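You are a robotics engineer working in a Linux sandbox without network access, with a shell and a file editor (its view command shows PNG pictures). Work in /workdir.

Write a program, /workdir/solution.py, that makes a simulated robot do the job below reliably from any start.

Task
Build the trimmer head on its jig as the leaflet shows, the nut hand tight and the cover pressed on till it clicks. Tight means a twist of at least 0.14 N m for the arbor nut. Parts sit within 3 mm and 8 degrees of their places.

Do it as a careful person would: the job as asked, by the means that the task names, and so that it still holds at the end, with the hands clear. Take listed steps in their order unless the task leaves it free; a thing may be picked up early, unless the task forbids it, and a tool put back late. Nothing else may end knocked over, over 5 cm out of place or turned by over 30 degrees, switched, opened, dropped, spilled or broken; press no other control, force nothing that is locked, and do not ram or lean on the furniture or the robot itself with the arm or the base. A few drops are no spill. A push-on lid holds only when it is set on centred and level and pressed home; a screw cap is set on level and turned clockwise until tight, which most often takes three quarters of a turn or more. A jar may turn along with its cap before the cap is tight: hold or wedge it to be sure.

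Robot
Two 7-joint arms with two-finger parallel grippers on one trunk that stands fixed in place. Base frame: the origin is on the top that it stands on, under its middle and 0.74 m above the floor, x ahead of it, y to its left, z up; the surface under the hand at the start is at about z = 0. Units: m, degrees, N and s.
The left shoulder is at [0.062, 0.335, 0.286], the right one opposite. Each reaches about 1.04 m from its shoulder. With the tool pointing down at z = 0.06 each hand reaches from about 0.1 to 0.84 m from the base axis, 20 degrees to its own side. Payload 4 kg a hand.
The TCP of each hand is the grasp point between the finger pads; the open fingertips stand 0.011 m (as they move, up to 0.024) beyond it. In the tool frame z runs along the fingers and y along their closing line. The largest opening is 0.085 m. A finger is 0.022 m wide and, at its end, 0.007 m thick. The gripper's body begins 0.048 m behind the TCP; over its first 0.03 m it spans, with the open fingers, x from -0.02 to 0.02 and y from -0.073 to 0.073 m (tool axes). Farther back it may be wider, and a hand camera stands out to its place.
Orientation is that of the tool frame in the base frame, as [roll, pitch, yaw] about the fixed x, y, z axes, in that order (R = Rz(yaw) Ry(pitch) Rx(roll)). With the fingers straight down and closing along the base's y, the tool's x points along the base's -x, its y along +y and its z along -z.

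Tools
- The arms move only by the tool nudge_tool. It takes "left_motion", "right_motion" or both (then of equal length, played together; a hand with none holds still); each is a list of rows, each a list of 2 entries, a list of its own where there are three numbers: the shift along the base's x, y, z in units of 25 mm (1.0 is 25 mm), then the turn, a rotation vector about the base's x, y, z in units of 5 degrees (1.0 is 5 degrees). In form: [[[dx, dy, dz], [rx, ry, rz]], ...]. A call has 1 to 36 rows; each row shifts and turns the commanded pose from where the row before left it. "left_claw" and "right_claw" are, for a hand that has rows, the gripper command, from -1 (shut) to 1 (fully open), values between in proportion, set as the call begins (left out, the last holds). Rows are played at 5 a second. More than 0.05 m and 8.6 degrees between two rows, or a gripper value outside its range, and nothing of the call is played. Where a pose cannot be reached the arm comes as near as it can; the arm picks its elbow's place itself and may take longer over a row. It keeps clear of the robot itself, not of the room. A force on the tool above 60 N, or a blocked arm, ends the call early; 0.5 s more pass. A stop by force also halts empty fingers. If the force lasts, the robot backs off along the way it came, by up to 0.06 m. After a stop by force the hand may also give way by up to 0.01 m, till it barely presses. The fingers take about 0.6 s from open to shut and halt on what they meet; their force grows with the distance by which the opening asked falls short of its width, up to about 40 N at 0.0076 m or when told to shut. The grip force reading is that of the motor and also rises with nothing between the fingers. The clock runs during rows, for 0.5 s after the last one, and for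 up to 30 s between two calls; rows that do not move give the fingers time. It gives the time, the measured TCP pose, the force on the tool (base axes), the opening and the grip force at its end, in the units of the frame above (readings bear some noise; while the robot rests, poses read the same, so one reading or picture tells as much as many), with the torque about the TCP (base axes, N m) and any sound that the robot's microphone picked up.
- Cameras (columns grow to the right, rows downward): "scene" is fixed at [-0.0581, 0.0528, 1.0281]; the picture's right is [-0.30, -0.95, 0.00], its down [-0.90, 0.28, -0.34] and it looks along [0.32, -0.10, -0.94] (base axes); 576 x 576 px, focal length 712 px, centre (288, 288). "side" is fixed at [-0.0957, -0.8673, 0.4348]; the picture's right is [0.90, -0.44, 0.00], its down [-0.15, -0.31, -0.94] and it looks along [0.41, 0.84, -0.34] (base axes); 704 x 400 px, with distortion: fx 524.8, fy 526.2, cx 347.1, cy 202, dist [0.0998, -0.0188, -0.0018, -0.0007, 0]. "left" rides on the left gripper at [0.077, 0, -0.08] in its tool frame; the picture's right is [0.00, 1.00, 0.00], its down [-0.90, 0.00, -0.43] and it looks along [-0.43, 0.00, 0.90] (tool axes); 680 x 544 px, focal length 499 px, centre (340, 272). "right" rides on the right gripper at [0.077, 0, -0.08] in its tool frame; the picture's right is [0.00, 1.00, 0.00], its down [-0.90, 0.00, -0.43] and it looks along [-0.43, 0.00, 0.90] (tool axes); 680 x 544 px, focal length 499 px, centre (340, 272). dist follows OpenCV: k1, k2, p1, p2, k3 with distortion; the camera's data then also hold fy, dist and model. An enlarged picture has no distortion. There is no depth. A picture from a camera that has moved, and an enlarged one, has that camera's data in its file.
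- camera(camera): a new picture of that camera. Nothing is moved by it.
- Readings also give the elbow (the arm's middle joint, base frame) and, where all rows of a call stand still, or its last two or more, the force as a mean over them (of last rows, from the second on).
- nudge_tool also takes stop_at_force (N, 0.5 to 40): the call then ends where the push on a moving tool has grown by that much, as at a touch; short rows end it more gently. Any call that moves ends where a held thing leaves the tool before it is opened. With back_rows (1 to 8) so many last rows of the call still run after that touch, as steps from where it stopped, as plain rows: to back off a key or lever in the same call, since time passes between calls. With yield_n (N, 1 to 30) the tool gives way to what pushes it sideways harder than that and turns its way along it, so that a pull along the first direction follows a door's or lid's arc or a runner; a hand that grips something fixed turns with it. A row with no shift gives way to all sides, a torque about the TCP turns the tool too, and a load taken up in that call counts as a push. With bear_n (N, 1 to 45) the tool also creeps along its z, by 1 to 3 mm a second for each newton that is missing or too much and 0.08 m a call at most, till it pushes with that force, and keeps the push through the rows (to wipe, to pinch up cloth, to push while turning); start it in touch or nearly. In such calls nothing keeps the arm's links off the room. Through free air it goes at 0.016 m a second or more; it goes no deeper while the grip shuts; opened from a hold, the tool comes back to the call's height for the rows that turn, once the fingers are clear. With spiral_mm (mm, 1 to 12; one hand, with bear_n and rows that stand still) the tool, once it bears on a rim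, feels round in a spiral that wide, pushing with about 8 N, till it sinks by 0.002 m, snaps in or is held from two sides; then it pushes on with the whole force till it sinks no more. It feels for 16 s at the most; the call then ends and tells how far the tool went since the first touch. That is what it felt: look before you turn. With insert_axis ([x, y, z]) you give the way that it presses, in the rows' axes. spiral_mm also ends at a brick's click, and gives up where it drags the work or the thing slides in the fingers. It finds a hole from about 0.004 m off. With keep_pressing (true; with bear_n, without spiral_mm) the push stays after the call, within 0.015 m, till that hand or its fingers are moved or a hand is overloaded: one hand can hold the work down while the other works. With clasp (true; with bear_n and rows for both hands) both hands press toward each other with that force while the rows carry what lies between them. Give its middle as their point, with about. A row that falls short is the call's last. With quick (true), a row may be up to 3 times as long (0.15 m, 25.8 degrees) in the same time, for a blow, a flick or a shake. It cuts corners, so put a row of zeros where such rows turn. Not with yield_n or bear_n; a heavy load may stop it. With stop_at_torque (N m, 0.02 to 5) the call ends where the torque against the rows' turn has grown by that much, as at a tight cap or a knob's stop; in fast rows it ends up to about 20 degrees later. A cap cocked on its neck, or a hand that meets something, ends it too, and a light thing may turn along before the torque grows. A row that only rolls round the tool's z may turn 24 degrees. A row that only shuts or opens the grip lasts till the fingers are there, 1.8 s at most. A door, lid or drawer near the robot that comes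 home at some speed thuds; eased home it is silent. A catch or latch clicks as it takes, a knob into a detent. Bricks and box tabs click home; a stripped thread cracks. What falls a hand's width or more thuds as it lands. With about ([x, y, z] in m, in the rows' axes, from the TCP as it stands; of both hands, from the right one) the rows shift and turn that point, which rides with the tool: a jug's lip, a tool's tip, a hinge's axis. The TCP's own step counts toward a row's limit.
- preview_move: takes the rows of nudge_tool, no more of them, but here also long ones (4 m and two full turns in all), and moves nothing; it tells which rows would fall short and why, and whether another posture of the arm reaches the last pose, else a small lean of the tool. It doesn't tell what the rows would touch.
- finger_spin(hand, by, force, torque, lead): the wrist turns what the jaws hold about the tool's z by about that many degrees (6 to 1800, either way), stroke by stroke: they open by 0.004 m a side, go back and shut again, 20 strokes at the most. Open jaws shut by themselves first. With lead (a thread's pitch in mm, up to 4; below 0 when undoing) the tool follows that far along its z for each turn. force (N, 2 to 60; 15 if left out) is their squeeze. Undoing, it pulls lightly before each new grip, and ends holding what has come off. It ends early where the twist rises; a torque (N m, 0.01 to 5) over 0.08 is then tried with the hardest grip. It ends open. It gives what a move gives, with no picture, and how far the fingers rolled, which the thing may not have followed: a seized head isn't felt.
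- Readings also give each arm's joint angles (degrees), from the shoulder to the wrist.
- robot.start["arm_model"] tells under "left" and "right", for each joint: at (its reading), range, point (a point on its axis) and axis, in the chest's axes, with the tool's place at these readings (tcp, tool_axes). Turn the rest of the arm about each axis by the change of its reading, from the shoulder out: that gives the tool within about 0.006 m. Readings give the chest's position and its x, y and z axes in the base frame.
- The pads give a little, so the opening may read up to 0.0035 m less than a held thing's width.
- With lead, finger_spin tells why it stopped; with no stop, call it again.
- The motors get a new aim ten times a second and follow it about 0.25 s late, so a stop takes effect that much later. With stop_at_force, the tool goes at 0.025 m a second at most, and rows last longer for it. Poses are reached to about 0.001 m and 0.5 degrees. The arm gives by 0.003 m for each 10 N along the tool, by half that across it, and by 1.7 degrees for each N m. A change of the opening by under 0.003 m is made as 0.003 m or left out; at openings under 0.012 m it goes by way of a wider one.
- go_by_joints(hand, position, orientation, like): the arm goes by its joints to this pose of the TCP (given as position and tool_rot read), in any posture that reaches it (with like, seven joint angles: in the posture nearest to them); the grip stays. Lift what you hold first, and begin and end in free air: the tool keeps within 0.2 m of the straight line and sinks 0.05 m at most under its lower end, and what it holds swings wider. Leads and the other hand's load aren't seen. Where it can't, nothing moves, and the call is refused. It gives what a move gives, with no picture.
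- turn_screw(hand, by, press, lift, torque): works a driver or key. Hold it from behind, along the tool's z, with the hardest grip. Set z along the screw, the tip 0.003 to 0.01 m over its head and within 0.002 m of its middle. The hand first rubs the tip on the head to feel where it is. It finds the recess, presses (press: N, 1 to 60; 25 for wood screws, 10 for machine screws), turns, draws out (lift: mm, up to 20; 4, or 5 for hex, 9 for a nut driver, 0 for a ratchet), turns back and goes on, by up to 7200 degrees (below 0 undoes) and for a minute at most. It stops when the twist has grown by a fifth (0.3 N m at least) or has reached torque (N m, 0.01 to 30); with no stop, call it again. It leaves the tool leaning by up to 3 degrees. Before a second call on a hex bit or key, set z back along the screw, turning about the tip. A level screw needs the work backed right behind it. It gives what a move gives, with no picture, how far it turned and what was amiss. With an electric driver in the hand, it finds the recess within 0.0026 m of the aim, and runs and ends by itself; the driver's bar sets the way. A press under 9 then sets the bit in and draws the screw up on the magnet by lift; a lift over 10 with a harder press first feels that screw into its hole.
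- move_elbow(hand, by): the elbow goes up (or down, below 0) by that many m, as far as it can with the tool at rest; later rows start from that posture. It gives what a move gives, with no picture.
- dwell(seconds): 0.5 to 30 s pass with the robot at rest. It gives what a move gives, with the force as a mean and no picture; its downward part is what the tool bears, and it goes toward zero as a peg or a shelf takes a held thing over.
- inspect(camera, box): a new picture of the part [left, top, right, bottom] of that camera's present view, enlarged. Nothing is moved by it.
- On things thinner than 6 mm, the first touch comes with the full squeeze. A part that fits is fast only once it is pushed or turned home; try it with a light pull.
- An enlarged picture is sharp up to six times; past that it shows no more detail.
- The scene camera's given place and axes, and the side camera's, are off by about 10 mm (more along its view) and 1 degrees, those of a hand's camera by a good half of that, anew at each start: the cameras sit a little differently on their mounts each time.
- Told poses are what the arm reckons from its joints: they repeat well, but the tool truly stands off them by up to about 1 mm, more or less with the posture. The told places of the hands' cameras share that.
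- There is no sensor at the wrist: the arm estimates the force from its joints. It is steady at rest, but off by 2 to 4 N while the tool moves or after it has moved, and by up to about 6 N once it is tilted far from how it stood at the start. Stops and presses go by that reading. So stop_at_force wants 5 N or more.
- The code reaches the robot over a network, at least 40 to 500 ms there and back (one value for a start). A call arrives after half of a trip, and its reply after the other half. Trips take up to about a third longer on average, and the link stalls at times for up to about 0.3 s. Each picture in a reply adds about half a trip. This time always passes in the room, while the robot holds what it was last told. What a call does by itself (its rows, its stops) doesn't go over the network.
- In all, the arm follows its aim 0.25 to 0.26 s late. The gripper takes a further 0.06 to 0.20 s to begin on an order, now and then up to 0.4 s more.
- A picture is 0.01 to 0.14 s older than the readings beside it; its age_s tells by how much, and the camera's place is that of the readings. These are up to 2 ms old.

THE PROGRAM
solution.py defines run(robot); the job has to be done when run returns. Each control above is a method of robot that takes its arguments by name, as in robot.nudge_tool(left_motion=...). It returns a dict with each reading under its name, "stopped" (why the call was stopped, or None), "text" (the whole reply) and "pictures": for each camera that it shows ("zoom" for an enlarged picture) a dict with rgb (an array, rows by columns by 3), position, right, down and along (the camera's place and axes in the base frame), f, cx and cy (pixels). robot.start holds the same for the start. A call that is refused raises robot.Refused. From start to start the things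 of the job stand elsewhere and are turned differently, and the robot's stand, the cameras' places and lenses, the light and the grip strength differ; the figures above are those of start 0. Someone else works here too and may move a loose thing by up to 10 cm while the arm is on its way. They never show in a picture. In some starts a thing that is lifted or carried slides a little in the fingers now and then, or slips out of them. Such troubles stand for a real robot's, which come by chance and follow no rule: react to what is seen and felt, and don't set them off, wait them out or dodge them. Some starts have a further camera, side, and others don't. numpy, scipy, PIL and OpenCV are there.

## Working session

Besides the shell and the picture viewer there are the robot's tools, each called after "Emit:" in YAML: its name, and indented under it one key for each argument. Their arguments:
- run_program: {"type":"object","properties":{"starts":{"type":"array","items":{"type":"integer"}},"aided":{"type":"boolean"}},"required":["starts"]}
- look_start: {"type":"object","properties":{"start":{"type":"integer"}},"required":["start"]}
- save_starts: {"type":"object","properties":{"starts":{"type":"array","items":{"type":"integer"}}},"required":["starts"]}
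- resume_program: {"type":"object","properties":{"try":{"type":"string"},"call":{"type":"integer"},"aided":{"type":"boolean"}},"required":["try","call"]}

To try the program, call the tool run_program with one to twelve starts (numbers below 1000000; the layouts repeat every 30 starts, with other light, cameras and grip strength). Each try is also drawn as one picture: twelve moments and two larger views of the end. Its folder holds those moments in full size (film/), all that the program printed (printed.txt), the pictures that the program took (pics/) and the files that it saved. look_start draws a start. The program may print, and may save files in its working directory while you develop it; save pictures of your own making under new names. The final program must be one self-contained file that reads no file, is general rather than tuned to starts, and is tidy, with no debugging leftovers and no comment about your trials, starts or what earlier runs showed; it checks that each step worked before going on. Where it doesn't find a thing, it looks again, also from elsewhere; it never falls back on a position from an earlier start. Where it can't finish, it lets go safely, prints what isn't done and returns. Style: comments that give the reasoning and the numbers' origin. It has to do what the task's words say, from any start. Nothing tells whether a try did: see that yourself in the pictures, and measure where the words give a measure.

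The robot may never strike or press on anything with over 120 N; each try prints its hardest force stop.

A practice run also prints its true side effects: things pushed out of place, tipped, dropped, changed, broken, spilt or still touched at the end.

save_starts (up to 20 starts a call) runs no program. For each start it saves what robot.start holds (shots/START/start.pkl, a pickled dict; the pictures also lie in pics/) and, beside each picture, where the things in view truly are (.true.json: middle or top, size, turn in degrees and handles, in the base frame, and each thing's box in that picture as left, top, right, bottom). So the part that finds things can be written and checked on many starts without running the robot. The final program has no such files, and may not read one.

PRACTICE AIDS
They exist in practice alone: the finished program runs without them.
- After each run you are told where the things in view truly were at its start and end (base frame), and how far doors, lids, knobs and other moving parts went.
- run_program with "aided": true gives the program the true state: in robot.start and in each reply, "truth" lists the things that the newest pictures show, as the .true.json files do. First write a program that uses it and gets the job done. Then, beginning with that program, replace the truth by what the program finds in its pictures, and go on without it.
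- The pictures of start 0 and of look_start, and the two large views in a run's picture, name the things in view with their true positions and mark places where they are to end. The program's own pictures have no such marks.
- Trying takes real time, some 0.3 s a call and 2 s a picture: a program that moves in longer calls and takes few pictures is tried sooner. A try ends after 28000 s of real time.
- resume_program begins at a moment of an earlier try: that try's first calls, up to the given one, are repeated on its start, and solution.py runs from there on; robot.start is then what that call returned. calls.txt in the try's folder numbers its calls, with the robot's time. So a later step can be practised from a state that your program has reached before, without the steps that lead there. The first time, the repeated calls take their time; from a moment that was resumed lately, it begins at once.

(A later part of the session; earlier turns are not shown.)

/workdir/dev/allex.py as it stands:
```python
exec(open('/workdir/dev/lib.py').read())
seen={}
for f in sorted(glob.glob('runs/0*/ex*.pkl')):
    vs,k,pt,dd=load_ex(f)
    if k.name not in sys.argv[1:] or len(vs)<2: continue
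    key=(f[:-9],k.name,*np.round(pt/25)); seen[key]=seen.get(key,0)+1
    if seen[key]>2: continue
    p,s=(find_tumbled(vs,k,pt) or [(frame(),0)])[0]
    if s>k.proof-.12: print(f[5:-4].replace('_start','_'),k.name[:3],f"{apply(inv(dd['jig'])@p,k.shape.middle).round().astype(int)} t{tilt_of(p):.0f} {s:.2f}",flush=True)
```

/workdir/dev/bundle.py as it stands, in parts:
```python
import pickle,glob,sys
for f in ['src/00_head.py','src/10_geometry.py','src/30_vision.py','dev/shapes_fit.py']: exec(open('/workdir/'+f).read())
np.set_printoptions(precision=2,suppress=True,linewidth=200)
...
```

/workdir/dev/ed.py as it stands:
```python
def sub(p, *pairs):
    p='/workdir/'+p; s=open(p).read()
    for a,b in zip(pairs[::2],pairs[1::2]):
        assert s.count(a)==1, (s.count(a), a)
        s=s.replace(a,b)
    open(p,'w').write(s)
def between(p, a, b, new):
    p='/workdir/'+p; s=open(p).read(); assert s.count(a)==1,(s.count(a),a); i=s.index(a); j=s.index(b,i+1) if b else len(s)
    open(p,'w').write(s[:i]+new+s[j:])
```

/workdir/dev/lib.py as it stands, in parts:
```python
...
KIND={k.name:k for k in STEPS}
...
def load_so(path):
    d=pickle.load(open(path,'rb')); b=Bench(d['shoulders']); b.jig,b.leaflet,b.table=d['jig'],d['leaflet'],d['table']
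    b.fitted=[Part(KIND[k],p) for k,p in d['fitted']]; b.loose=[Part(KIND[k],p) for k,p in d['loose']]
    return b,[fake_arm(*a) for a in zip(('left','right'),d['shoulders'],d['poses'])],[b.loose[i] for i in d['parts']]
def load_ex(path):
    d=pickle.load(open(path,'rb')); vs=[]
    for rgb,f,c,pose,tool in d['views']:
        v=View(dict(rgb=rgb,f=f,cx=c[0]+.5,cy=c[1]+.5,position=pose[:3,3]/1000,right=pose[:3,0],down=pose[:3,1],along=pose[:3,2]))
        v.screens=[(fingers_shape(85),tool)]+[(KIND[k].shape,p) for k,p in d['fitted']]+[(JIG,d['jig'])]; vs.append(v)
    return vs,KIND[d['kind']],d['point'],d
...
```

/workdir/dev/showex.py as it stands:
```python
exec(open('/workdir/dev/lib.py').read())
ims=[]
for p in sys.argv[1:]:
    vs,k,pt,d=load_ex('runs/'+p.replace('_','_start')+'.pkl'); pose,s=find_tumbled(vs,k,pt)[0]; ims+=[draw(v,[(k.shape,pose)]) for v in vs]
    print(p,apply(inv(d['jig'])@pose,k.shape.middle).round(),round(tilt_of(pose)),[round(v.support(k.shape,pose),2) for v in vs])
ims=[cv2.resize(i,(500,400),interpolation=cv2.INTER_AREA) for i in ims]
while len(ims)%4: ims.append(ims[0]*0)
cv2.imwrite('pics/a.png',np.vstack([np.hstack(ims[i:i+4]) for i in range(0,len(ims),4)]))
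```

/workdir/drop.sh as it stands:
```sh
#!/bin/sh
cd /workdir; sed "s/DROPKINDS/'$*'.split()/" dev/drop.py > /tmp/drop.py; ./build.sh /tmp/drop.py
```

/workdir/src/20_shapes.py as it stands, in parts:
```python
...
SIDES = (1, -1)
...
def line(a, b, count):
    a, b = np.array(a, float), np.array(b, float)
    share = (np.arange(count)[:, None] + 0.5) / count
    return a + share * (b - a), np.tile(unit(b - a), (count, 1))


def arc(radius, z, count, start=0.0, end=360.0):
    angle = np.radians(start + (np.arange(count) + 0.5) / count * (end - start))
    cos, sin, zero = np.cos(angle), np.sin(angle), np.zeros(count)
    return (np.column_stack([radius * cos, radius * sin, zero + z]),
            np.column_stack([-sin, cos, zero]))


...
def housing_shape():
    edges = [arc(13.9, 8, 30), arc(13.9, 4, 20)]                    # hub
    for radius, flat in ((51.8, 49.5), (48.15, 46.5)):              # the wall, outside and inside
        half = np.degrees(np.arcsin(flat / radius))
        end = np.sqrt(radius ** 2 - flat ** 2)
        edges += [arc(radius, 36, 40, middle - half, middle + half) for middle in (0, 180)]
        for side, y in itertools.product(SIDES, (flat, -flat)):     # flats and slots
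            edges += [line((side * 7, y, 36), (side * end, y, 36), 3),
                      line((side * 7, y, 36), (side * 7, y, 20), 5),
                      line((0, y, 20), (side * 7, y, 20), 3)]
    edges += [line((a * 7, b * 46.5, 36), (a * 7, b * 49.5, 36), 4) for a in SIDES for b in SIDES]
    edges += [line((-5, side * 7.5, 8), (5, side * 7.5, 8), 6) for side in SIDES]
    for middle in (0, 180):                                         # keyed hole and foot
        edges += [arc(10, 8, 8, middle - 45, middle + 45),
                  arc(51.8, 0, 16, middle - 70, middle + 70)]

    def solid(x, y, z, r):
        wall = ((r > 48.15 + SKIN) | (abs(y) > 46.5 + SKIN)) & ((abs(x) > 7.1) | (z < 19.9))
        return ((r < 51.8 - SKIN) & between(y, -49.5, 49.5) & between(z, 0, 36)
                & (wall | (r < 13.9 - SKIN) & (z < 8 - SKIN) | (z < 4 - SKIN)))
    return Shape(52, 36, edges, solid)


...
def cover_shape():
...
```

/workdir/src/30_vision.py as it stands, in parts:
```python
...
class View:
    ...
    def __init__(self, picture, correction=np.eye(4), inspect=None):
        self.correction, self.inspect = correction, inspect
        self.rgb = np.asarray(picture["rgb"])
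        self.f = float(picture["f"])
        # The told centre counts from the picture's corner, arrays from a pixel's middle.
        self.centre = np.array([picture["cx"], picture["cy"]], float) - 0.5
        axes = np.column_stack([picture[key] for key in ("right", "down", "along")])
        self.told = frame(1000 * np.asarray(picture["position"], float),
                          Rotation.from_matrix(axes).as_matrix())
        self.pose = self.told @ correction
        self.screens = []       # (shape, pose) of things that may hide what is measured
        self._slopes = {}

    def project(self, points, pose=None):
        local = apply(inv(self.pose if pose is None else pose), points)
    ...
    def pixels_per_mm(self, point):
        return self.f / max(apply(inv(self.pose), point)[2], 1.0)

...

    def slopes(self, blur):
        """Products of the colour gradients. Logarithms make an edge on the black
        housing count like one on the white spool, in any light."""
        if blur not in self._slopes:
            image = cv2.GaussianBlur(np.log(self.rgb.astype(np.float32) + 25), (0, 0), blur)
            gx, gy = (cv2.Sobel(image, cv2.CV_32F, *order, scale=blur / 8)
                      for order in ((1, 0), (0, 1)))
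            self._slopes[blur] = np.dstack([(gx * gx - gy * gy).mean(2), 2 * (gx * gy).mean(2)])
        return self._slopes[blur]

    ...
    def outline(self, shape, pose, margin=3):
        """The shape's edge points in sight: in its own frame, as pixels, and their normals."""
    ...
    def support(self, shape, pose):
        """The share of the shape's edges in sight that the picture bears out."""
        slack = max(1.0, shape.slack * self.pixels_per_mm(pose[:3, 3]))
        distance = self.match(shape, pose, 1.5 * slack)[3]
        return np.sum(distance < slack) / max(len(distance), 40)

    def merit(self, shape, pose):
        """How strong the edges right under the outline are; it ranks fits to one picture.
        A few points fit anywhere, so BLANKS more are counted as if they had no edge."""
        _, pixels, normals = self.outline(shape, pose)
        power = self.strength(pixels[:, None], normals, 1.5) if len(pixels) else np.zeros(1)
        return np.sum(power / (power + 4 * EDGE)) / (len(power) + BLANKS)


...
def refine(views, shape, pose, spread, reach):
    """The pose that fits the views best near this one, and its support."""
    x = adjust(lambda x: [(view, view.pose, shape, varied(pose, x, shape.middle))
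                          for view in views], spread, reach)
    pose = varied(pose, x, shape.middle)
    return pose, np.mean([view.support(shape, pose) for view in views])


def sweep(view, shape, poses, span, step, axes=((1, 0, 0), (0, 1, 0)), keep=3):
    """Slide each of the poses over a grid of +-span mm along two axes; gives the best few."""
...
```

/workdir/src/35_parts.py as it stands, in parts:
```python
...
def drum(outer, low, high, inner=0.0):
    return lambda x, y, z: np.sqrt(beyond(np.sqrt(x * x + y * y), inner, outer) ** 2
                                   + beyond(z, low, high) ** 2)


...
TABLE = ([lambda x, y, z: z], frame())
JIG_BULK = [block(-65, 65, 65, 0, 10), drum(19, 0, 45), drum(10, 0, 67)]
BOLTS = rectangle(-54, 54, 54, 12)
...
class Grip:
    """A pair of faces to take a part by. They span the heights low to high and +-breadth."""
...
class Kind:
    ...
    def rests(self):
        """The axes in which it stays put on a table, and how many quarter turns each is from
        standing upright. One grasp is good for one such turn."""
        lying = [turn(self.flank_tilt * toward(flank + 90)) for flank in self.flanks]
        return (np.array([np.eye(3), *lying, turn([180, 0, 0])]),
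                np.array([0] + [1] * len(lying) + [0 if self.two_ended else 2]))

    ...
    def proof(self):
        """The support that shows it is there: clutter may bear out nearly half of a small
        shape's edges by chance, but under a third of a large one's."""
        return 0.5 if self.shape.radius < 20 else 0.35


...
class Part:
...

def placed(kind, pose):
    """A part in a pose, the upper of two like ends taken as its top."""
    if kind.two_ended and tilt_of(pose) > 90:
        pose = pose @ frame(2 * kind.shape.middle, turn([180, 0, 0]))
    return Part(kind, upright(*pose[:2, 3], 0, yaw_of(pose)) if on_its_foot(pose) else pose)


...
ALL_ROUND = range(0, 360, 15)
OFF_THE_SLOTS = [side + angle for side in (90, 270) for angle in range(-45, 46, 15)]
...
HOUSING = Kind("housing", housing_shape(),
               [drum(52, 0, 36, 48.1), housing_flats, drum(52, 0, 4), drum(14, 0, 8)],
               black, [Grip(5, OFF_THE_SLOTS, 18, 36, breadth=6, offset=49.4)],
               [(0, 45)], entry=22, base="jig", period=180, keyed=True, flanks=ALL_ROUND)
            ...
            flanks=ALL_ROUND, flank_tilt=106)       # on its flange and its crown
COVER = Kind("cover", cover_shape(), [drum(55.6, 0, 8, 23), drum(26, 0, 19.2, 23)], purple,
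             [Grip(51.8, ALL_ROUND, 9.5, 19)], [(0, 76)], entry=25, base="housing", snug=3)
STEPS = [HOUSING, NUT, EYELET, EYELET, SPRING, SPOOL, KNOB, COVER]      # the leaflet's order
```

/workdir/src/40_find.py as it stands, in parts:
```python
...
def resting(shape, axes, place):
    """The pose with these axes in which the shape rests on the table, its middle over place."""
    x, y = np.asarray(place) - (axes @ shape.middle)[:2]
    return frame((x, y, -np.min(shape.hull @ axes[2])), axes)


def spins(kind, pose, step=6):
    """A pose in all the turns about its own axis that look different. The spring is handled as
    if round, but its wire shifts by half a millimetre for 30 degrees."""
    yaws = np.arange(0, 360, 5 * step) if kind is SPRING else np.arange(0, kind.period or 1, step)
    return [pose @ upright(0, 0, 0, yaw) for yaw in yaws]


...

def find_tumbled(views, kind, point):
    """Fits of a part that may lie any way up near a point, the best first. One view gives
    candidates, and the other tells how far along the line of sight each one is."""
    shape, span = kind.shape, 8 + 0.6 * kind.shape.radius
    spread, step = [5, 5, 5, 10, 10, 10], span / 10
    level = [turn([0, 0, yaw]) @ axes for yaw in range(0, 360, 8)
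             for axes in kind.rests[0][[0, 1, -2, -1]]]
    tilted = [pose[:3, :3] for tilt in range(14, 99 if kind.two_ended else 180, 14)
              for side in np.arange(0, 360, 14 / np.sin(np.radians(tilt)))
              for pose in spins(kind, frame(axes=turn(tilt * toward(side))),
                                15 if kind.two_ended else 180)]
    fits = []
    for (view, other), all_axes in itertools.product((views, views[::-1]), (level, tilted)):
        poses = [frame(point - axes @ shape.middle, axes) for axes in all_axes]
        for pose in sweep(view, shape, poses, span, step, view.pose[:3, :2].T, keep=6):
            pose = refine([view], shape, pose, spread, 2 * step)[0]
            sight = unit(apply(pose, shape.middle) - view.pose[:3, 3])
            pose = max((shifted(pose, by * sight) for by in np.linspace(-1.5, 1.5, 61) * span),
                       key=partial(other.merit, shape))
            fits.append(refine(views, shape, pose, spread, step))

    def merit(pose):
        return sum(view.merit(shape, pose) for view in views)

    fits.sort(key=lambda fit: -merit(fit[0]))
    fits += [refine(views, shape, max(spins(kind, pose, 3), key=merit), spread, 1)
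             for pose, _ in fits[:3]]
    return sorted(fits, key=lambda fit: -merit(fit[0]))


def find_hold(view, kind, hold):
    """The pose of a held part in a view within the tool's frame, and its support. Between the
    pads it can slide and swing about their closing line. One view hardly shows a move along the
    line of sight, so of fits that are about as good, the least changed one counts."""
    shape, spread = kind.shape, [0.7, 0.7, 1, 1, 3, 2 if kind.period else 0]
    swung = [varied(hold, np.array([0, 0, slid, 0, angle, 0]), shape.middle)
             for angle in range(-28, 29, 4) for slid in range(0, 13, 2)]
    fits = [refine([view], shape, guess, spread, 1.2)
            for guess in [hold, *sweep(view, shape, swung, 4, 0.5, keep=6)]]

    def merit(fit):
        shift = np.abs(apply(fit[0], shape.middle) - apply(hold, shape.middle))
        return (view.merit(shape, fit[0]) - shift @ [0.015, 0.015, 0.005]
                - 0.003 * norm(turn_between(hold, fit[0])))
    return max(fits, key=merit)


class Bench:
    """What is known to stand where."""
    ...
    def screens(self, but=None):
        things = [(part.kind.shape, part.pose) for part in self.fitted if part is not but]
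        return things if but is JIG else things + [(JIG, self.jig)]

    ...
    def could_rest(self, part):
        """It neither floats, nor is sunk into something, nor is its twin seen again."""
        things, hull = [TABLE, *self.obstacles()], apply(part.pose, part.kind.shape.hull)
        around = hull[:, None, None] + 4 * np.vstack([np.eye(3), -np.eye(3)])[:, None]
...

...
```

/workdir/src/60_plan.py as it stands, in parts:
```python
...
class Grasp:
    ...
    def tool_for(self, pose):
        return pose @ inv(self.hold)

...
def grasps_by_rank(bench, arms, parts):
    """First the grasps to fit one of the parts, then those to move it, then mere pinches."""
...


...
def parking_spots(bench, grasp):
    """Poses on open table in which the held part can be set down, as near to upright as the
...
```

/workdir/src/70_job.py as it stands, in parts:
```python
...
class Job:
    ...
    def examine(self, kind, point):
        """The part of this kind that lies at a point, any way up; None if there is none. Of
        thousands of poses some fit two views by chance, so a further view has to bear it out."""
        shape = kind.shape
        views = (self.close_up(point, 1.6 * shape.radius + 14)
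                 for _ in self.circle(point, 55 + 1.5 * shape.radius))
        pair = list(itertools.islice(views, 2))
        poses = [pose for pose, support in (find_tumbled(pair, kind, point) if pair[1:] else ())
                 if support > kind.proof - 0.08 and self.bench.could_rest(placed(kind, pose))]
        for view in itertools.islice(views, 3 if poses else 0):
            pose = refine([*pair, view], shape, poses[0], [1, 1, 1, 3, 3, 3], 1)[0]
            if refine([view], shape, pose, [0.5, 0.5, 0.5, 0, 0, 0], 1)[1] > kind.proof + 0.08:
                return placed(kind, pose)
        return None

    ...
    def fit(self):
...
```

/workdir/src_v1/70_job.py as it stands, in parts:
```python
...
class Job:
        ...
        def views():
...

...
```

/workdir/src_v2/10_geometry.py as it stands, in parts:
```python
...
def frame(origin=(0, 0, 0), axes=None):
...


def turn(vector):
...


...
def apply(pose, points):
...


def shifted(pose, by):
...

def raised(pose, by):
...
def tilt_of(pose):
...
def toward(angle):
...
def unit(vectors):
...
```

View /workdir/pics/a.png

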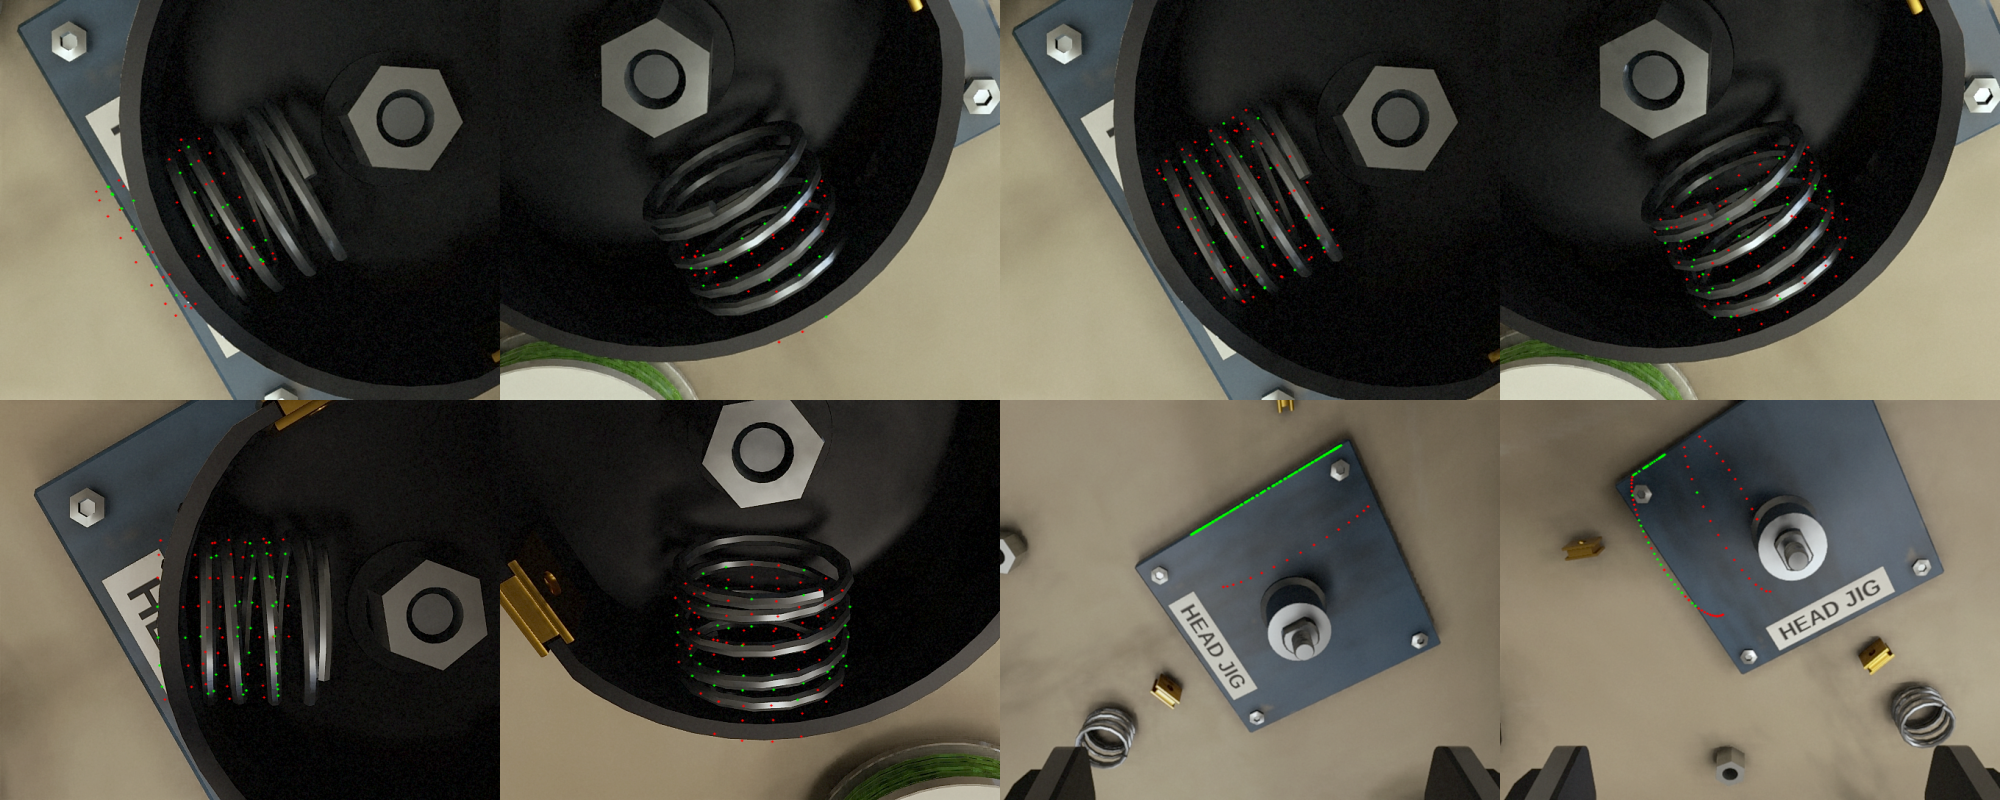

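```bash
cd /workdir && python3 - <<'E'
exec(open('/workdir/dev/ed.py').read())
sub('src/30_vision.py','''        self._slopes = {}

''','''        self.unaccounted = np.ones((*self.rgb.shape[:2], 1), np.uint8)
        self._slopes = {}

''',
'''            self._slopes[blur] = np.dstack([(gx * gx - gy * gy).mean(2), 2 * (gx * gy).mean(2)])
''','''            self._slopes[blur] = self.unaccounted * np.dstack([(gx * gx - gy * gy).mean(2),
                                                               2 * (gx * gy).mean(2)])
''',
'''    def slopes(self, blur):''','''    def blank_known_edges(self):
        """Strike out the edges of the screens, to which a search without a guess would cling."""
        for shape, pose in self.screens[1:]:
            _, pixels, normals = self.outline(shape, pose)
            scale = self.pixels_per_mm(pose[:3, 3])
            along = 3 * scale * normals[:, ::-1] * [1, -1]      # points are up to 6 mm apart
            strokes = np.stack([pixels - along, pixels + along], 1).astype(np.int32)
            cv2.polylines(self.unaccounted, list(strokes), False, 0, round(3 * scale))
        self._slopes = {}
        return self

    def slopes(self, blur):''')
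between('src/40_find.py','def find_tumbled','def find_hold','''def find_tumbled(views, kind, point):
    """Fits of a part that may lie any way up near a point, the best first."""
    shape, spread, span = kind.shape, [5, 5, 5, 10, 10, 10], 8 + 0.6 * kind.shape.radius

    def fits_near(poses, span, keep):
        """One view gives candidates, the other tells how far along the line of sight each is."""
        for view, other in (views, views[::-1]):
            for pose in sweep(view, shape, poses, span, span / 10, view.pose[:3, :2].T, keep):
                pose = refine([view], shape, pose, spread, span / 5)[0]
                sight = unit(apply(pose, shape.middle) - view.pose[:3, 3])
                pose = max((shifted(pose, by * sight) for by in np.linspace(-1.5, 1.5, 61) * span),
                           key=partial(other.merit, shape))
                yield refine(views, shape, pose, spread, span / 10)

    def ranked(*fits):
        return sorted(fits, key=lambda fit: -sum(view.merit(shape, fit[0]) for view in views))

    level = [turn([0, 0, yaw]) @ axes for yaw in range(0, 360, 8)
             for axes in kind.rests[0][[0, 1, -2, -1]]]
    tilted = [pose[:3, :3] for tilt in range(14, 99 if kind.two_ended else 180, 14)
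              for side in np.arange(0, 360, 14 / np.sin(np.radians(tilt)))
              for pose in spins(kind, frame(axes=turn(tilt * toward(side))),
                                15 if kind.two_ended else 180)]
    fits = []
    for all_axes in (level, tilted):
        fits = ranked(*fits, *fits_near([frame(point - axes @ shape.middle, axes)
                                         for axes in all_axes], span, 6))
    for pose, _ in fits[:3]:    # a rim or a few turns alone may have fitted, even upside down
        fits = ranked(*fits, *fits_near(spins(kind, pose, 3), span / 2, 3),
                      *fits_near(spins(kind, flipped(kind, pose)), span / 2, 1))
    return fits


''')
sub('src/35_parts.py','''def placed(kind, pose):''','''def flipped(kind, pose):
    return pose @ frame(2 * kind.shape.middle, turn([180, 0, 0]))


def placed(kind, pose):''','pose = pose @ frame(2 * kind.shape.middle, turn([180, 0, 0]))\n    return Part','pose = flipped(kind, pose)\n    return Part')
sub('src/70_job.py','pair = list(itertools.islice(views, 2))','pair = [view.blank_known_edges() for view in itertools.islice(views, 2)]')
sub('dev/lib.py',"vs.append(v)","vs.append(v if os.environ.get('NOBLANK') else v.blank_known_edges())")
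sub('dev/allex.py',"p,s=(find_tumbled(vs,k,pt) or [(frame(),0)])[0]","b=Bench([]); b.jig=dd['jig']; b.fitted=[Part(KIND[a],q) for a,q in dd['fitted']]\n    p,s=next((x for x in find_tumbled(vs,k,pt) if b.could_rest(placed(k,x[0]))),(frame(),0))")
E
export OMP_NUM_THREADS=1 OPENBLAS_NUM_THREADS=1; X="033_10/ex039 033_10/ex086 033_19/ex034 033_19/ex054 033_7/ex064 033_7/ex086 032_23/ex042 031_17/ex013 029_25/ex014 033_7/ex201"; (NOBLANK=1 python3 dev/showex.py $X > /tmp/o1 & time python3 dev/showex.py $X > /tmp/o2; wait); paste /tmp/o1 /tmp/o2 | sed 's/np.float64//g'
```

```text
033_10/ex039 [-48.   3.  53.] 96 [(0.45), (0.38)]	033_10/ex039 [-33.   1.  64.] 90 [(0.67), (0.49)]
033_10/ex086 [-34.  -0.  71.] 82 [(0.47), (0.42)]	033_10/ex086 [-33.   1.  64.] 90 [(0.64), (0.5)]
033_19/ex034 [-29.  16.  66.] 91 [(0.63), (0.58)]	033_19/ex034 [-29.  16.  66.] 91 [(0.66), (0.56)]
033_19/ex054 [-30.  16.  65.] 92 [(0.7), (0.5)]	033_19/ex054 [-29.  16.  66.] 93 [(0.51), (0.53)]
033_7/ex064 [-3. -4. 93.] 7 [(0.88), (0.83)]	033_7/ex064 [-3. -4. 93.] 7 [(0.41), (0.55)]
033_7/ex086 [-2. -4. 93.] 7 [(0.58), (0.83)]	033_7/ex086 [-2. -4. 93.] 7 [(0.31), (0.54)]
032_23/ex042 [-1.  2. 89.] 0 [(0.74), (0.65)]	032_23/ex042 [-1.  2. 89.] 0 [(0.74), (0.65)]
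031_17/ex013 [ 12. -30.  59.] 88 [(0.55), (0.73)]	031_17/ex013 [ 12. -30.  59.] 88 [(0.53), (0.72)]
029_25/ex014 [ 0.  0. 69.] 1 [(0.69), (0.67)]	029_25/ex014 [ 0. -0. 68.] 2 [(0.5), (0.34)]
033_7/ex201 [-39.  19.  69.] 178 [(0.75), (0.68)]	033_7/ex201 [-39.  20.  95.] 1 [(0.8), (0.55)]
real	1m32.576s
user	3m1.879s
sys	0m0.405s
```

```bash
cd /workdir && python3 - <<'E'
exec(open('/workdir/dev/ed.py').read())
between('src/30_vision.py','    def blank_known_edges','    def slopes(self','''    def without_known_edges(self):
        """The same view with the edges of the screens struck out."""
        view = copy.copy(self)
        view._slopes, view._kept = {}, self._kept.copy()
        for shape, pose in self.screens[1:]:
            _, pixels, normals = self.outline(shape, pose)
            scale = self.pixels_per_mm(pose[:3, 3])
            along = 3 * scale * normals[:, ::-1] * [1, -1]      # points are up to 6 mm apart
            strokes = np.stack([pixels - along, pixels + along], 1).astype(np.int32)
            cv2.polylines(view._kept, list(strokes), False, 0, round(3 * scale))
        return view

''')
sub('src/30_vision.py','''        self.unaccounted = np.ones((*self.rgb.shape[:2], 1), np.uint8)
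        self._slopes = {}
''','''        self._slopes, self._kept = {}, np.ones((*self.rgb.shape[:2], 1), np.uint8)
''','''self.unaccounted * np.dstack([(gx * gx - gy * gy).mean(2),
                                                               2 * (gx * gy).mean(2)])''','''self._kept * np.dstack([(gx * gx - gy * gy).mean(2),
                                                         2 * (gx * gy).mean(2)])''')
between('src/40_find.py','def find_tumbled','def find_hold','''def find_tumbled(views, kind, point):
    """Fits of a part that may lie any way up near a point, the best first."""
    shape, spread, wide = kind.shape, [5, 5, 5, 10, 10, 10], 8 + 0.6 * kind.shape.radius
    fits = []

    def search(pair, poses, span, keep):
        """One view gives candidates, the other tells how far along the line of sight each is."""
        for view, other in (pair, pair[::-1]):
            for pose in sweep(view, shape, poses, span, span / 10, view.pose[:3, :2].T, keep):
                pose = refine([view], shape, pose, spread, span / 5)[0]
                sight = unit(apply(pose, shape.middle) - view.pose[:3, 3])
                pose = max((shifted(pose, by * sight) for by in np.linspace(-1.5, 1.5, 61) * span),
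                           key=partial(other.merit, shape))
                fits.append(refine(views, shape, pose, spread, span / 10))
        fits.sort(key=lambda fit: -sum(view.merit(shape, fit[0]) for view in views))

    def at_point(axes):
        return frame(point - axes @ shape.middle, axes)

    level = [at_point(turn([0, 0, yaw]) @ axes) for yaw in range(0, 360, 8)
             for axes in kind.rests[0][[0, 1, -2, -1]]]
    tilted = [pose for tilt in range(14, 99 if kind.two_ended else 180, 14)
              for side in np.arange(0, 360, 14 / np.sin(np.radians(tilt)))
              for pose in spins(kind, at_point(turn(tilt * toward(side))),
                                15 if kind.two_ended else 180)]
    bare = [view.without_known_edges() for view in views]   # a wide search would cling to those
    for pair, poses in ((views, level), (bare, level), (bare, tilted)):
        search(pair, poses, wide, 5)
    for pose, _ in fits[:3]:    # a rim or a few turns alone may have fitted, even upside down
        search(views, spins(kind, pose, 3), wide / 2, 3)
        search(views, spins(kind, flipped(kind, pose)), wide / 2, 1)
    return fits


''')
sub('src/70_job.py','pair = [view.blank_known_edges() for view in itertools.islice(views, 2)]','pair = list(itertools.islice(views, 2))')
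sub('dev/lib.py',"vs.append(v if os.environ.get('NOBLANK') else v.blank_known_edges())","vs.append(v)")
sub('dev/showex.py',"pose,s=find_tumbled(vs,k,pt)[0];","b=Bench([]); b.jig=d['jig']; b.fitted=[Part(KIND[a],q) for a,q in d['fitted']]; F=find_tumbled(vs,k,pt); pose,s=next((x for x in F if b.could_rest(placed(k,x[0]))),F[0]);","[round(v.support(k.shape,pose),2) for v in vs]","np.array([v.support(k.shape,pose) for v in vs]),pose is F[0][0]")
E
export OMP_NUM_THREADS=1 OPENBLAS_NUM_THREADS=1; (python3 dev/showex.py 033_10/ex086 033_19/ex034 033_19/ex054 033_7/ex064 033_7/ex086 032_23/ex042 031_17/ex013 029_25/ex014;  python3 dev/showex.py 033_10/ex039 033_7/ex201 )
```

```text
033_10/ex086 [-33.   1.  64.] 90 [0.57 0.51] True
033_19/ex034 [-29.  16.  66.] 91 [0.63 0.58] True
033_19/ex054 [-29.  16.  66.] 93 [0.5  0.52] True
033_7/ex064 [-3. -4. 93.] 7 [0.87 0.83] True
033_7/ex086 [-2. -4. 93.] 7 [0.58 0.83] True
032_23/ex042 [-1.  2. 89.] 0 [0.74 0.65] True
031_17/ex013 [ 12. -30.  59.] 88 [0.55 0.73] True
029_25/ex014 [-0. -1. 77.] 61 [0.2  0.53] False
033_10/ex039 [-33.   0.  64.] 89 [0.69 0.51] True
033_7/ex201 [-39.  20.  95.] 1 [0.87 0.68] True
```

View /workdir/pics/a.png

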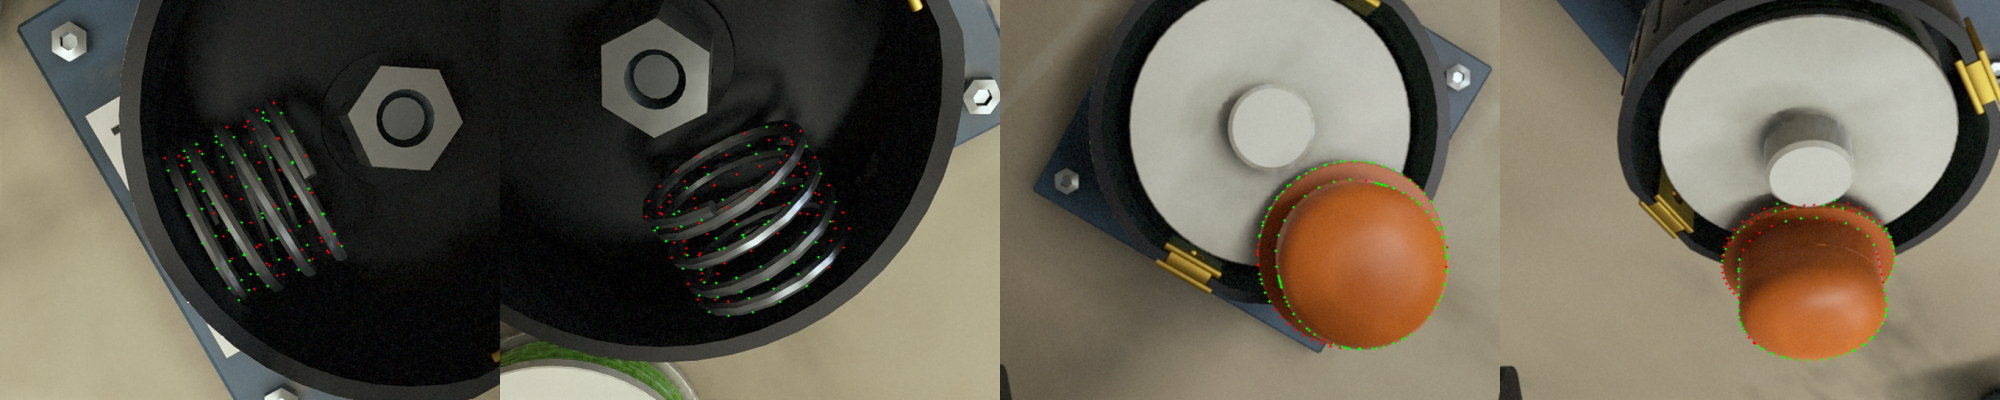

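```bash
cd /workdir && python3 - <<'E'
exec(open('/workdir/dev/ed.py').read())
sub('src/35_parts.py','drum(19, 0, 45), drum(10, 0, 67)]','drum(19, 0, 45), drum(10, 0, 53), drum(5, 0, 67)]',
'return 0.5 if self.shape.radius < 20 else 0.35','return np.interp(self.shape.radius, (10, 25), (0.5, 0.35))',
'''COVER = Kind("cover", cover_shape(), [drum(55.6, 0, 8, 23), drum(26, 0, 19.2, 23)], purple,
             [Grip(51.8, ALL_ROUND, 9.5, 19)], [(0, 76)], entry=25, base="housing", snug=3)''',
'''COVER = Kind("cover", cover_shape(),
             [drum(55.6, 0, 8, 53), drum(55.6, 5.5, 8, 23), drum(26, 5.5, 19.2, 23)], purple,
             [Grip(51.8, ALL_ROUND, 9.5, 19),
              Grip(33.5, ALL_ROUND, 0, 12, offset=38.8, least=10, fits=False)],   # hole to skirt
             [(0, 76)], entry=25, base="housing", snug=3,
             flanks=ALL_ROUND, flank_tilt=60)       # let go like that, it sinks onto its foot''',
'''[drum(52, 0, 36, 48.1), housing_flats, drum(52, 0, 4), drum(14, 0, 8)],
               black, [Grip(5, OFF_THE_SLOTS, 18, 36, breadth=6, offset=49.4)],''',
'''[drum(52, 0, 36, 48.1), housing_flats, drum(52, 0, 4, 7.5), drum(14, 0, 8, 7.5)],
               black, [Grip(5, OFF_THE_SLOTS, 18, 36, breadth=6, offset=49.4),
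                       Grip(43, ALL_ROUND, 0, 5, offset=29.5, least=3, fits=False)],''')
E
cat > /tmp/a.py <<'E'
exec(open('dev/lib.py').read())
def show(b,arms,part):
    t=time.process_time()
    for rank,gs in enumerate(grasps_by_rank(b,arms,[part])):
        if gs: break
    gs.sort(key=lambda g:g.cost); print(part.kind.name,'rank',rank,len(gs),round(time.process_time()-t))
    for g in gs[:3]: print('  ',g.arm.name,round(g.cost),g.opening,g.grip.width,'tilt',round(180-tilt_of(g.tool)),inv(g.hold)[:3,3])
    if gs:
        g=gs[0]; b.loose=[p for p in b.loose if p is not part]; g.arm.pose=raised(g.tool,45); t=time.process_time()
        for p in itertools.islice(parking_spots(b,g),2): print('   park',p[:3,3],round(tilt_of(p)),round(180-tilt_of(g.tool_for(p))),round(time.process_time()-t))
f=sorted(glob.glob('runs/033_start10/so*.pkl'))
b,arms,parts=load_so(f[-1]); print([p.kind.name for p in b.fitted])
vs,k,pt,d=load_ex('runs/033_start10/ex039.pkl'); p=placed(k,find_tumbled(vs,k,pt)[0][0]); b.loose=[q for q in b.loose if q.kind is not k]+[p]; show(b,arms,p)
for k in (COVER,HOUSING):
    b,arms,parts=load_so(sorted(glob.glob('runs/033_start12/so*.pkl'))[-1 if k is COVER else 0])
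    p=next(q for q in b.loose if q.kind is k); p.pose=resting(k.shape,turn([180,0,0]),p.pose[:2,3]); show(b,arms,p)
E
python3 /tmp/a.py
```

```text
['housing', 'nut', 'eyelet', 'eyelet']
spring rank 1 12 6
   left 261 38.4 34.4 tilt 7 [16.64 -0.    3.5 ]
   right 261 38.4 34.4 tilt 7 [16.64 -0.    3.5 ]
   left 264 38.4 34.4 tilt 7 [16.64 -0.    3.5 ]
   park [556.34 153.45  16.84] 90 0 7
   park [526.34 153.45  16.84] 90 0 14
cover rank 1 172 13
   right 244 49.5 33.5 tilt 60 [41.01  3.15 -8.81]
   right 245 49.5 33.5 tilt 60 [40.43 -7.57 -8.81]
   right 246 49.5 33.5 tilt 60 [ 37.09 -17.78  -8.81]
   park [ 325.06 -182.97   47.95] 60 60 9
   park [ 333.09 -180.81   47.95] 60 60 18
housing rank 1 41 14
   left 234 51 43 tilt 45 [  0.26  30.61 -18.41]
   left 234 51 43 tilt 45 [ -7.67  29.64 -18.41]
   left 234 51 43 tilt 45 [  8.18  29.5  -18.41]
   park [386.28 273.77  51.78] 90 45 5
   park [395.6  308.54  51.78] 90 45 11
```

```bash
cd /workdir && python3 - <<'E'
exec(open('/workdir/dev/ed.py').read())
sub('src/35_parts.py','drum(52, 0, 4, 7.5), drum(14, 0, 8, 7.5)','drum(52, 0, 4, 9), drum(14, 0, 8, 9)',
'Grip(43, ALL_ROUND, 0, 5, offset=29.5, least=3, fits=False)],','Grip(43, (90, 270), 0, 6, offset=30.3, least=4, fits=False)],    # hole to wall')
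sub('src/20_shapes.py','''    edges += [line((-5, side * 7.5, 8), (5, side * 7.5, 8), 6) for side in SIDES]
    for middle in (0, 180):                                         # keyed hole and foot
        edges += [arc(10, 8, 8, middle - 45, middle + 45),
                  arc(51.8, 0, 16, middle - 70, middle + 70)]
''','''    for side, middle in zip(SIDES, (0, 180)):                       # foot and keyed hole
        edges += [arc(51.8, 0, 24, middle - 70, middle + 70),
                  line((-14, side * 49.5, 0), (14, side * 49.5, 0), 6)]
        for z in (0, 8):
            edges += [arc(10, z, 8, middle - 45, middle + 45),
                      line((-5, side * 7.5, z), (5, side * 7.5, z), 6)]
''')
E
./drop.sh housing spring cover
```

```text
(no output)
```

Emit:
run_program:
  starts: [12,7,10,19,8,11]

```text
start 12: the program ran to its end; ended at 1472 s after 795 calls; force stops 0; side effects: none; picture: runs/037_start12/film.png
truly, at the start (base frame, m): head housing middle [0.296, 0.287, 0.018], turned 114.0 degrees; line eyelet middle [0.124, -0.088, 0.008], turned 95.0 degrees; line eyelet middle [0.387, 0.052, 0.008], turned -15.0 degrees; head spring middle [0.152, 0.332, 0.012], turned -122.0 degrees; wound spool middle [0.135, 0.117, 0.018], turned 120.0 degrees; bump knob middle [0.308, -0.021, 0.014], turned -106.0 degrees; arbor nut middle [0.37, -0.009, 0.008], turned 113.0 degrees; head cover middle [0.293, -0.217, 0.01], turned -76.0 degrees; leaflet middle [0.588, 0.064, 0.133], turned -102.0 degrees
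truly, at the end (base frame, m): head housing middle [0.305, 0.1, 0.063], turned 90.0 degrees; line eyelet middle [0.306, 0.052, 0.073], turned 90.0 degrees; line eyelet middle [0.305, 0.148, 0.073], turned -90.0 degrees; head spring middle [0.305, 0.1, 0.061], turned -144.0 degrees; wound spool middle [0.305, 0.1, 0.071], turned 120.0 degrees; bump knob middle [0.305, 0.101, 0.091], turned -105.0 degrees; arbor nut middle [0.305, 0.1, 0.061], turned 101.0 degrees; head cover middle [0.147, -0.118, 0.01], turned -149.0 degrees; leaflet middle [0.588, 0.064, 0.133], turned -102.0 degrees
Trying again, as the housing is no longer under the hand.
Trying again, as dropped.
Trying again, as dropped.
Trying again, as dropped.
Trying again, as the cover is no longer under the hand.
Trying again, as the part has slipped from the left hand.
Trying again, as the part has slipped from the left hand.
Trying again, as the part has slipped from the left hand.
Trying again, as the cover is no longer under the hand.
Trying again, as the cover is no longer under the hand.
Trying again, as the cover is no longer under the hand.
Trying again, as the cover is no longer under the hand.
Stopped, as the cover is no longer under the hand. Not fitted: cover.

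start 7: the program ran to its end; ended at 899 s after 441 calls; force stops 0; side effects: none; picture: runs/037_start7/film.png
truly, at the start (base frame, m): head housing middle [0.349, 0.227, 0.018], turned -32.0 degrees; line eyelet middle [0.441, -0.135, 0.008], turned 91.0 degrees; line eyelet middle [0.098, -0.058, 0.008], turned 135.0 degrees; head spring middle [0.149, 0.24, 0.012], turned -145.0 degrees; wound spool middle [0.167, -0.236, 0.018], turned 59.0 degrees; bump knob middle [0.247, 0.055, 0.014], turned -107.0 degrees; arbor nut middle [0.112, -0.003, 0.008], turned 47.0 degrees; head cover middle [0.427, -0.332, 0.01], turned -114.0 degrees; leaflet middle [0.617, 0.117, 0.133], turned -83.0 degrees
truly, at the end (base frame, m): head housing middle [0.355, 0.0, 0.063], turned 90.0 degrees; line eyelet middle [0.356, -0.048, 0.073], turned 91.0 degrees; line eyelet middle [0.355, 0.047, 0.073], turned -90.0 degrees; head spring middle [0.356, -0.001, 0.061], turned -162.0 degrees; wound spool middle [0.356, 0.0, 0.071], turned 59.0 degrees; bump knob middle [0.356, -0.001, 0.091], turned -108.0 degrees; arbor nut middle [0.355, 0.0, 0.061], turned 36.0 degrees; head cover middle [0.355, 0.0, 0.086], turned -88.0 degrees; leaflet middle [0.617, 0.117, 0.133], turned -83.0 degrees
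Trying again, as dropped.
Trying again, as dropped.
Trying again, as dropped.
The trimmer head is built.

start 10: the program ran to its end; ended at 838 s after 433 calls; force stops 0; side effects: none; picture: runs/037_start10/film.png
truly, at the start (base frame, m): head housing middle [0.888, 0.041, 0.018], turned -106.0 degrees; line eyelet middle [0.474, 0.223, 0.008], turned -19.0 degrees; line eyelet middle [0.519, 0.13, 0.008], turned 176.0 degrees; head spring middle [0.775, 0.18, 0.012], turned -76.0 degrees; wound spool middle [0.651, 0.093, 0.018], turned -27.0 degrees; bump knob middle [0.421, 0.003, 0.014], turned -50.0 degrees; arbor nut middle [0.66, -0.124, 0.008], turned 26.0 degrees; head cover middle [0.32, 0.233, 0.01], turned -101.0 degrees; leaflet middle [0.719, -0.287, 0.133], turned 169.0 degrees
truly, at the end (base frame, m): head housing middle [0.55, -0.005, 0.063], turned 0.0 degrees; line eyelet middle [0.598, -0.005, 0.073], turned 0.0 degrees; line eyelet middle [0.503, -0.005, 0.073], turned 179.0 degrees; head spring middle [0.551, -0.005, 0.061], turned -70.0 degrees; wound spool middle [0.55, -0.005, 0.071], turned -25.0 degrees; bump knob middle [0.551, -0.005, 0.091], turned -48.0 degrees; arbor nut middle [0.55, -0.005, 0.061], turned 27.0 degrees; head cover middle [0.55, -0.005, 0.086], turned -101.0 degrees; leaflet middle [0.719, -0.287, 0.133], turned 169.0 degrees
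Trying again, as dropped.
Trying again, as the spring is no longer under the hand.
Trying again, as dropped.
Trying again, as dropped.
The trimmer head is built.

start 19: the program ran to its end; ended at 782 s after 393 calls; force stops 0; side effects: none; picture: runs/037_start19/film.png
truly, at the start (base frame, m): head housing middle [0.678, -0.126, 0.018], turned 119.0 degrees; line eyelet middle [0.387, 0.019, 0.008], turned 42.0 degrees; line eyelet middle [0.444, -0.033, 0.008], turned 37.0 degrees; head spring middle [0.671, 0.202, 0.012], turned -157.0 degrees; wound spool middle [0.568, 0.154, 0.018], turned 159.0 degrees; bump knob middle [0.459, 0.116, 0.014], turned -120.0 degrees; arbor nut middle [0.675, 0.259, 0.008], turned -168.0 degrees; head cover middle [0.174, -0.106, 0.01], turned 160.0 degrees; leaflet middle [0.67, -0.326, 0.133], turned -179.0 degrees
truly, at the end (base frame, m): head housing middle [0.55, -0.005, 0.063], turned -180.0 degrees; line eyelet middle [0.502, -0.005, 0.073], turned 1.0 degrees; line eyelet middle [0.598, -0.004, 0.073], turned 0.0 degrees; head spring middle [0.55, -0.004, 0.061], turned -148.0 degrees; wound spool middle [0.55, -0.005, 0.071], turned 159.0 degrees; bump knob middle [0.55, -0.005, 0.091], turned -121.0 degrees; arbor nut middle [0.55, -0.005, 0.061], turned -168.0 degrees; head cover middle [0.55, -0.005, 0.086], turned 156.0 degrees; leaflet middle [0.67, -0.326, 0.133], turned -179.0 degrees
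Trying again, as dropped.
Trying again, as the housing is no longer under the hand.
Trying again, as dropped.
Trying again, as dropped.
The trimmer head is built.

start 8: the program ran to its end; ended at 765 s after 232 calls; force stops 0; side effects: none; picture: runs/037_start8/film.png
truly, at the start (base frame, m): head housing middle [0.315, 0.227, 0.018], turned 104.0 degrees; line eyelet middle [0.237, 0.122, 0.008], turned 100.0 degrees; line eyelet middle [0.357, -0.176, 0.008], turned 94.0 degrees; head spring middle [0.054, 0.217, 0.012], turned 142.0 degrees; wound spool middle [0.225, -0.116, 0.018], turned 161.0 degrees; bump knob middle [0.233, -0.237, 0.014], turned -114.0 degrees; arbor nut middle [0.179, 0.246, 0.008], turned 33.0 degrees; head cover middle [0.406, -0.261, 0.01], turned 1.0 degrees; leaflet middle [0.548, 0.106, 0.133], turned -93.0 degrees
truly, at the end (base frame, m): head housing middle [0.255, 0.05, 0.063], turned 90.0 degrees; line eyelet middle [0.255, 0.098, 0.073], turned 90.0 degrees; line eyelet middle [0.256, 0.003, 0.073], turned 91.0 degrees; head spring middle [0.054, 0.218, 0.012], turned 142.0 degrees; wound spool middle [0.225, -0.116, 0.018], turned 161.0 degrees; bump knob middle [0.233, -0.237, 0.014], turned -114.0 degrees; arbor nut middle [0.255, 0.05, 0.061], turned 27.0 degrees; head cover middle [0.406, -0.261, 0.01], turned 1.0 degrees; leaflet middle [0.548, 0.106, 0.133], turned -93.0 degrees
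Trying again, as dropped.
Trying again, as there is no clear way to the jig with the spring.
Trying again, as there is no free spot for the spring.
Trying again, as there is no free spot for the spring.
Trying again, as there is no free spot for the spring.
Trying again, as there is no free spot for the spring.
Trying again, as there is no free spot for the spring.
Trying again, as there is no free spot for the spring.
Trying again, as there is no free spot for the spring.
Trying again, as there is no free spot for the spring.
Stopped, as there is no free spot for the spring. Not fitted: spring, spool, knob, cover.

start 11: the program ran to its end; ended at 1116 s after 655 calls; force stops 0; side effects: none; picture: runs/037_start11/film.png
truly, at the start (base frame, m): head housing middle [0.346, 0.364, 0.018], turned -154.0 degrees; line eyelet middle [0.315, 0.003, 0.008], turned 123.0 degrees; line eyelet middle [0.3, -0.157, 0.008], turned -141.0 degrees; head spring middle [0.311, 0.214, 0.012], turned -96.0 degrees; wound spool middle [0.177, 0.032, 0.018], turned -5.0 degrees; bump knob middle [0.131, -0.165, 0.014], turned -151.0 degrees; arbor nut middle [0.126, 0.143, 0.008], turned 112.0 degrees; head cover middle [0.485, -0.17, 0.01], turned -176.0 degrees; leaflet middle [0.592, 0.213, 0.133], turned -86.0 degrees
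truly, at the end (base frame, m): head housing middle [0.305, 0.1, 0.063], turned -89.0 degrees; line eyelet middle [0.304, 0.147, 0.073], turned 91.0 degrees; line eyelet middle [0.306, 0.052, 0.073], turned -89.0 degrees; head spring middle [0.305, 0.1, 0.061], turned -99.0 degrees; wound spool middle [0.305, 0.1, 0.071], turned -9.0 degrees; bump knob middle [0.306, 0.099, 0.091], turned -152.0 degrees; arbor nut middle [0.305, 0.1, 0.061], turned 102.0 degrees; head cover middle [0.305, 0.1, 0.086], turned -175.0 degrees; leaflet middle [0.592, 0.213, 0.133], turned -86.0 degrees
Trying again, as dropped.
Trying again, as the housing is no longer under the hand.
Trying again, as the housing is no longer under the hand.
Trying again, as the fingers shut to 4 mm, which isn't the housing.
Trying again, as the housing is no longer under the hand.
Trying again, as dropped.
Trying again, as the part has slipped from the right hand.
Trying again, as dropped.
The trimmer head is built.
```

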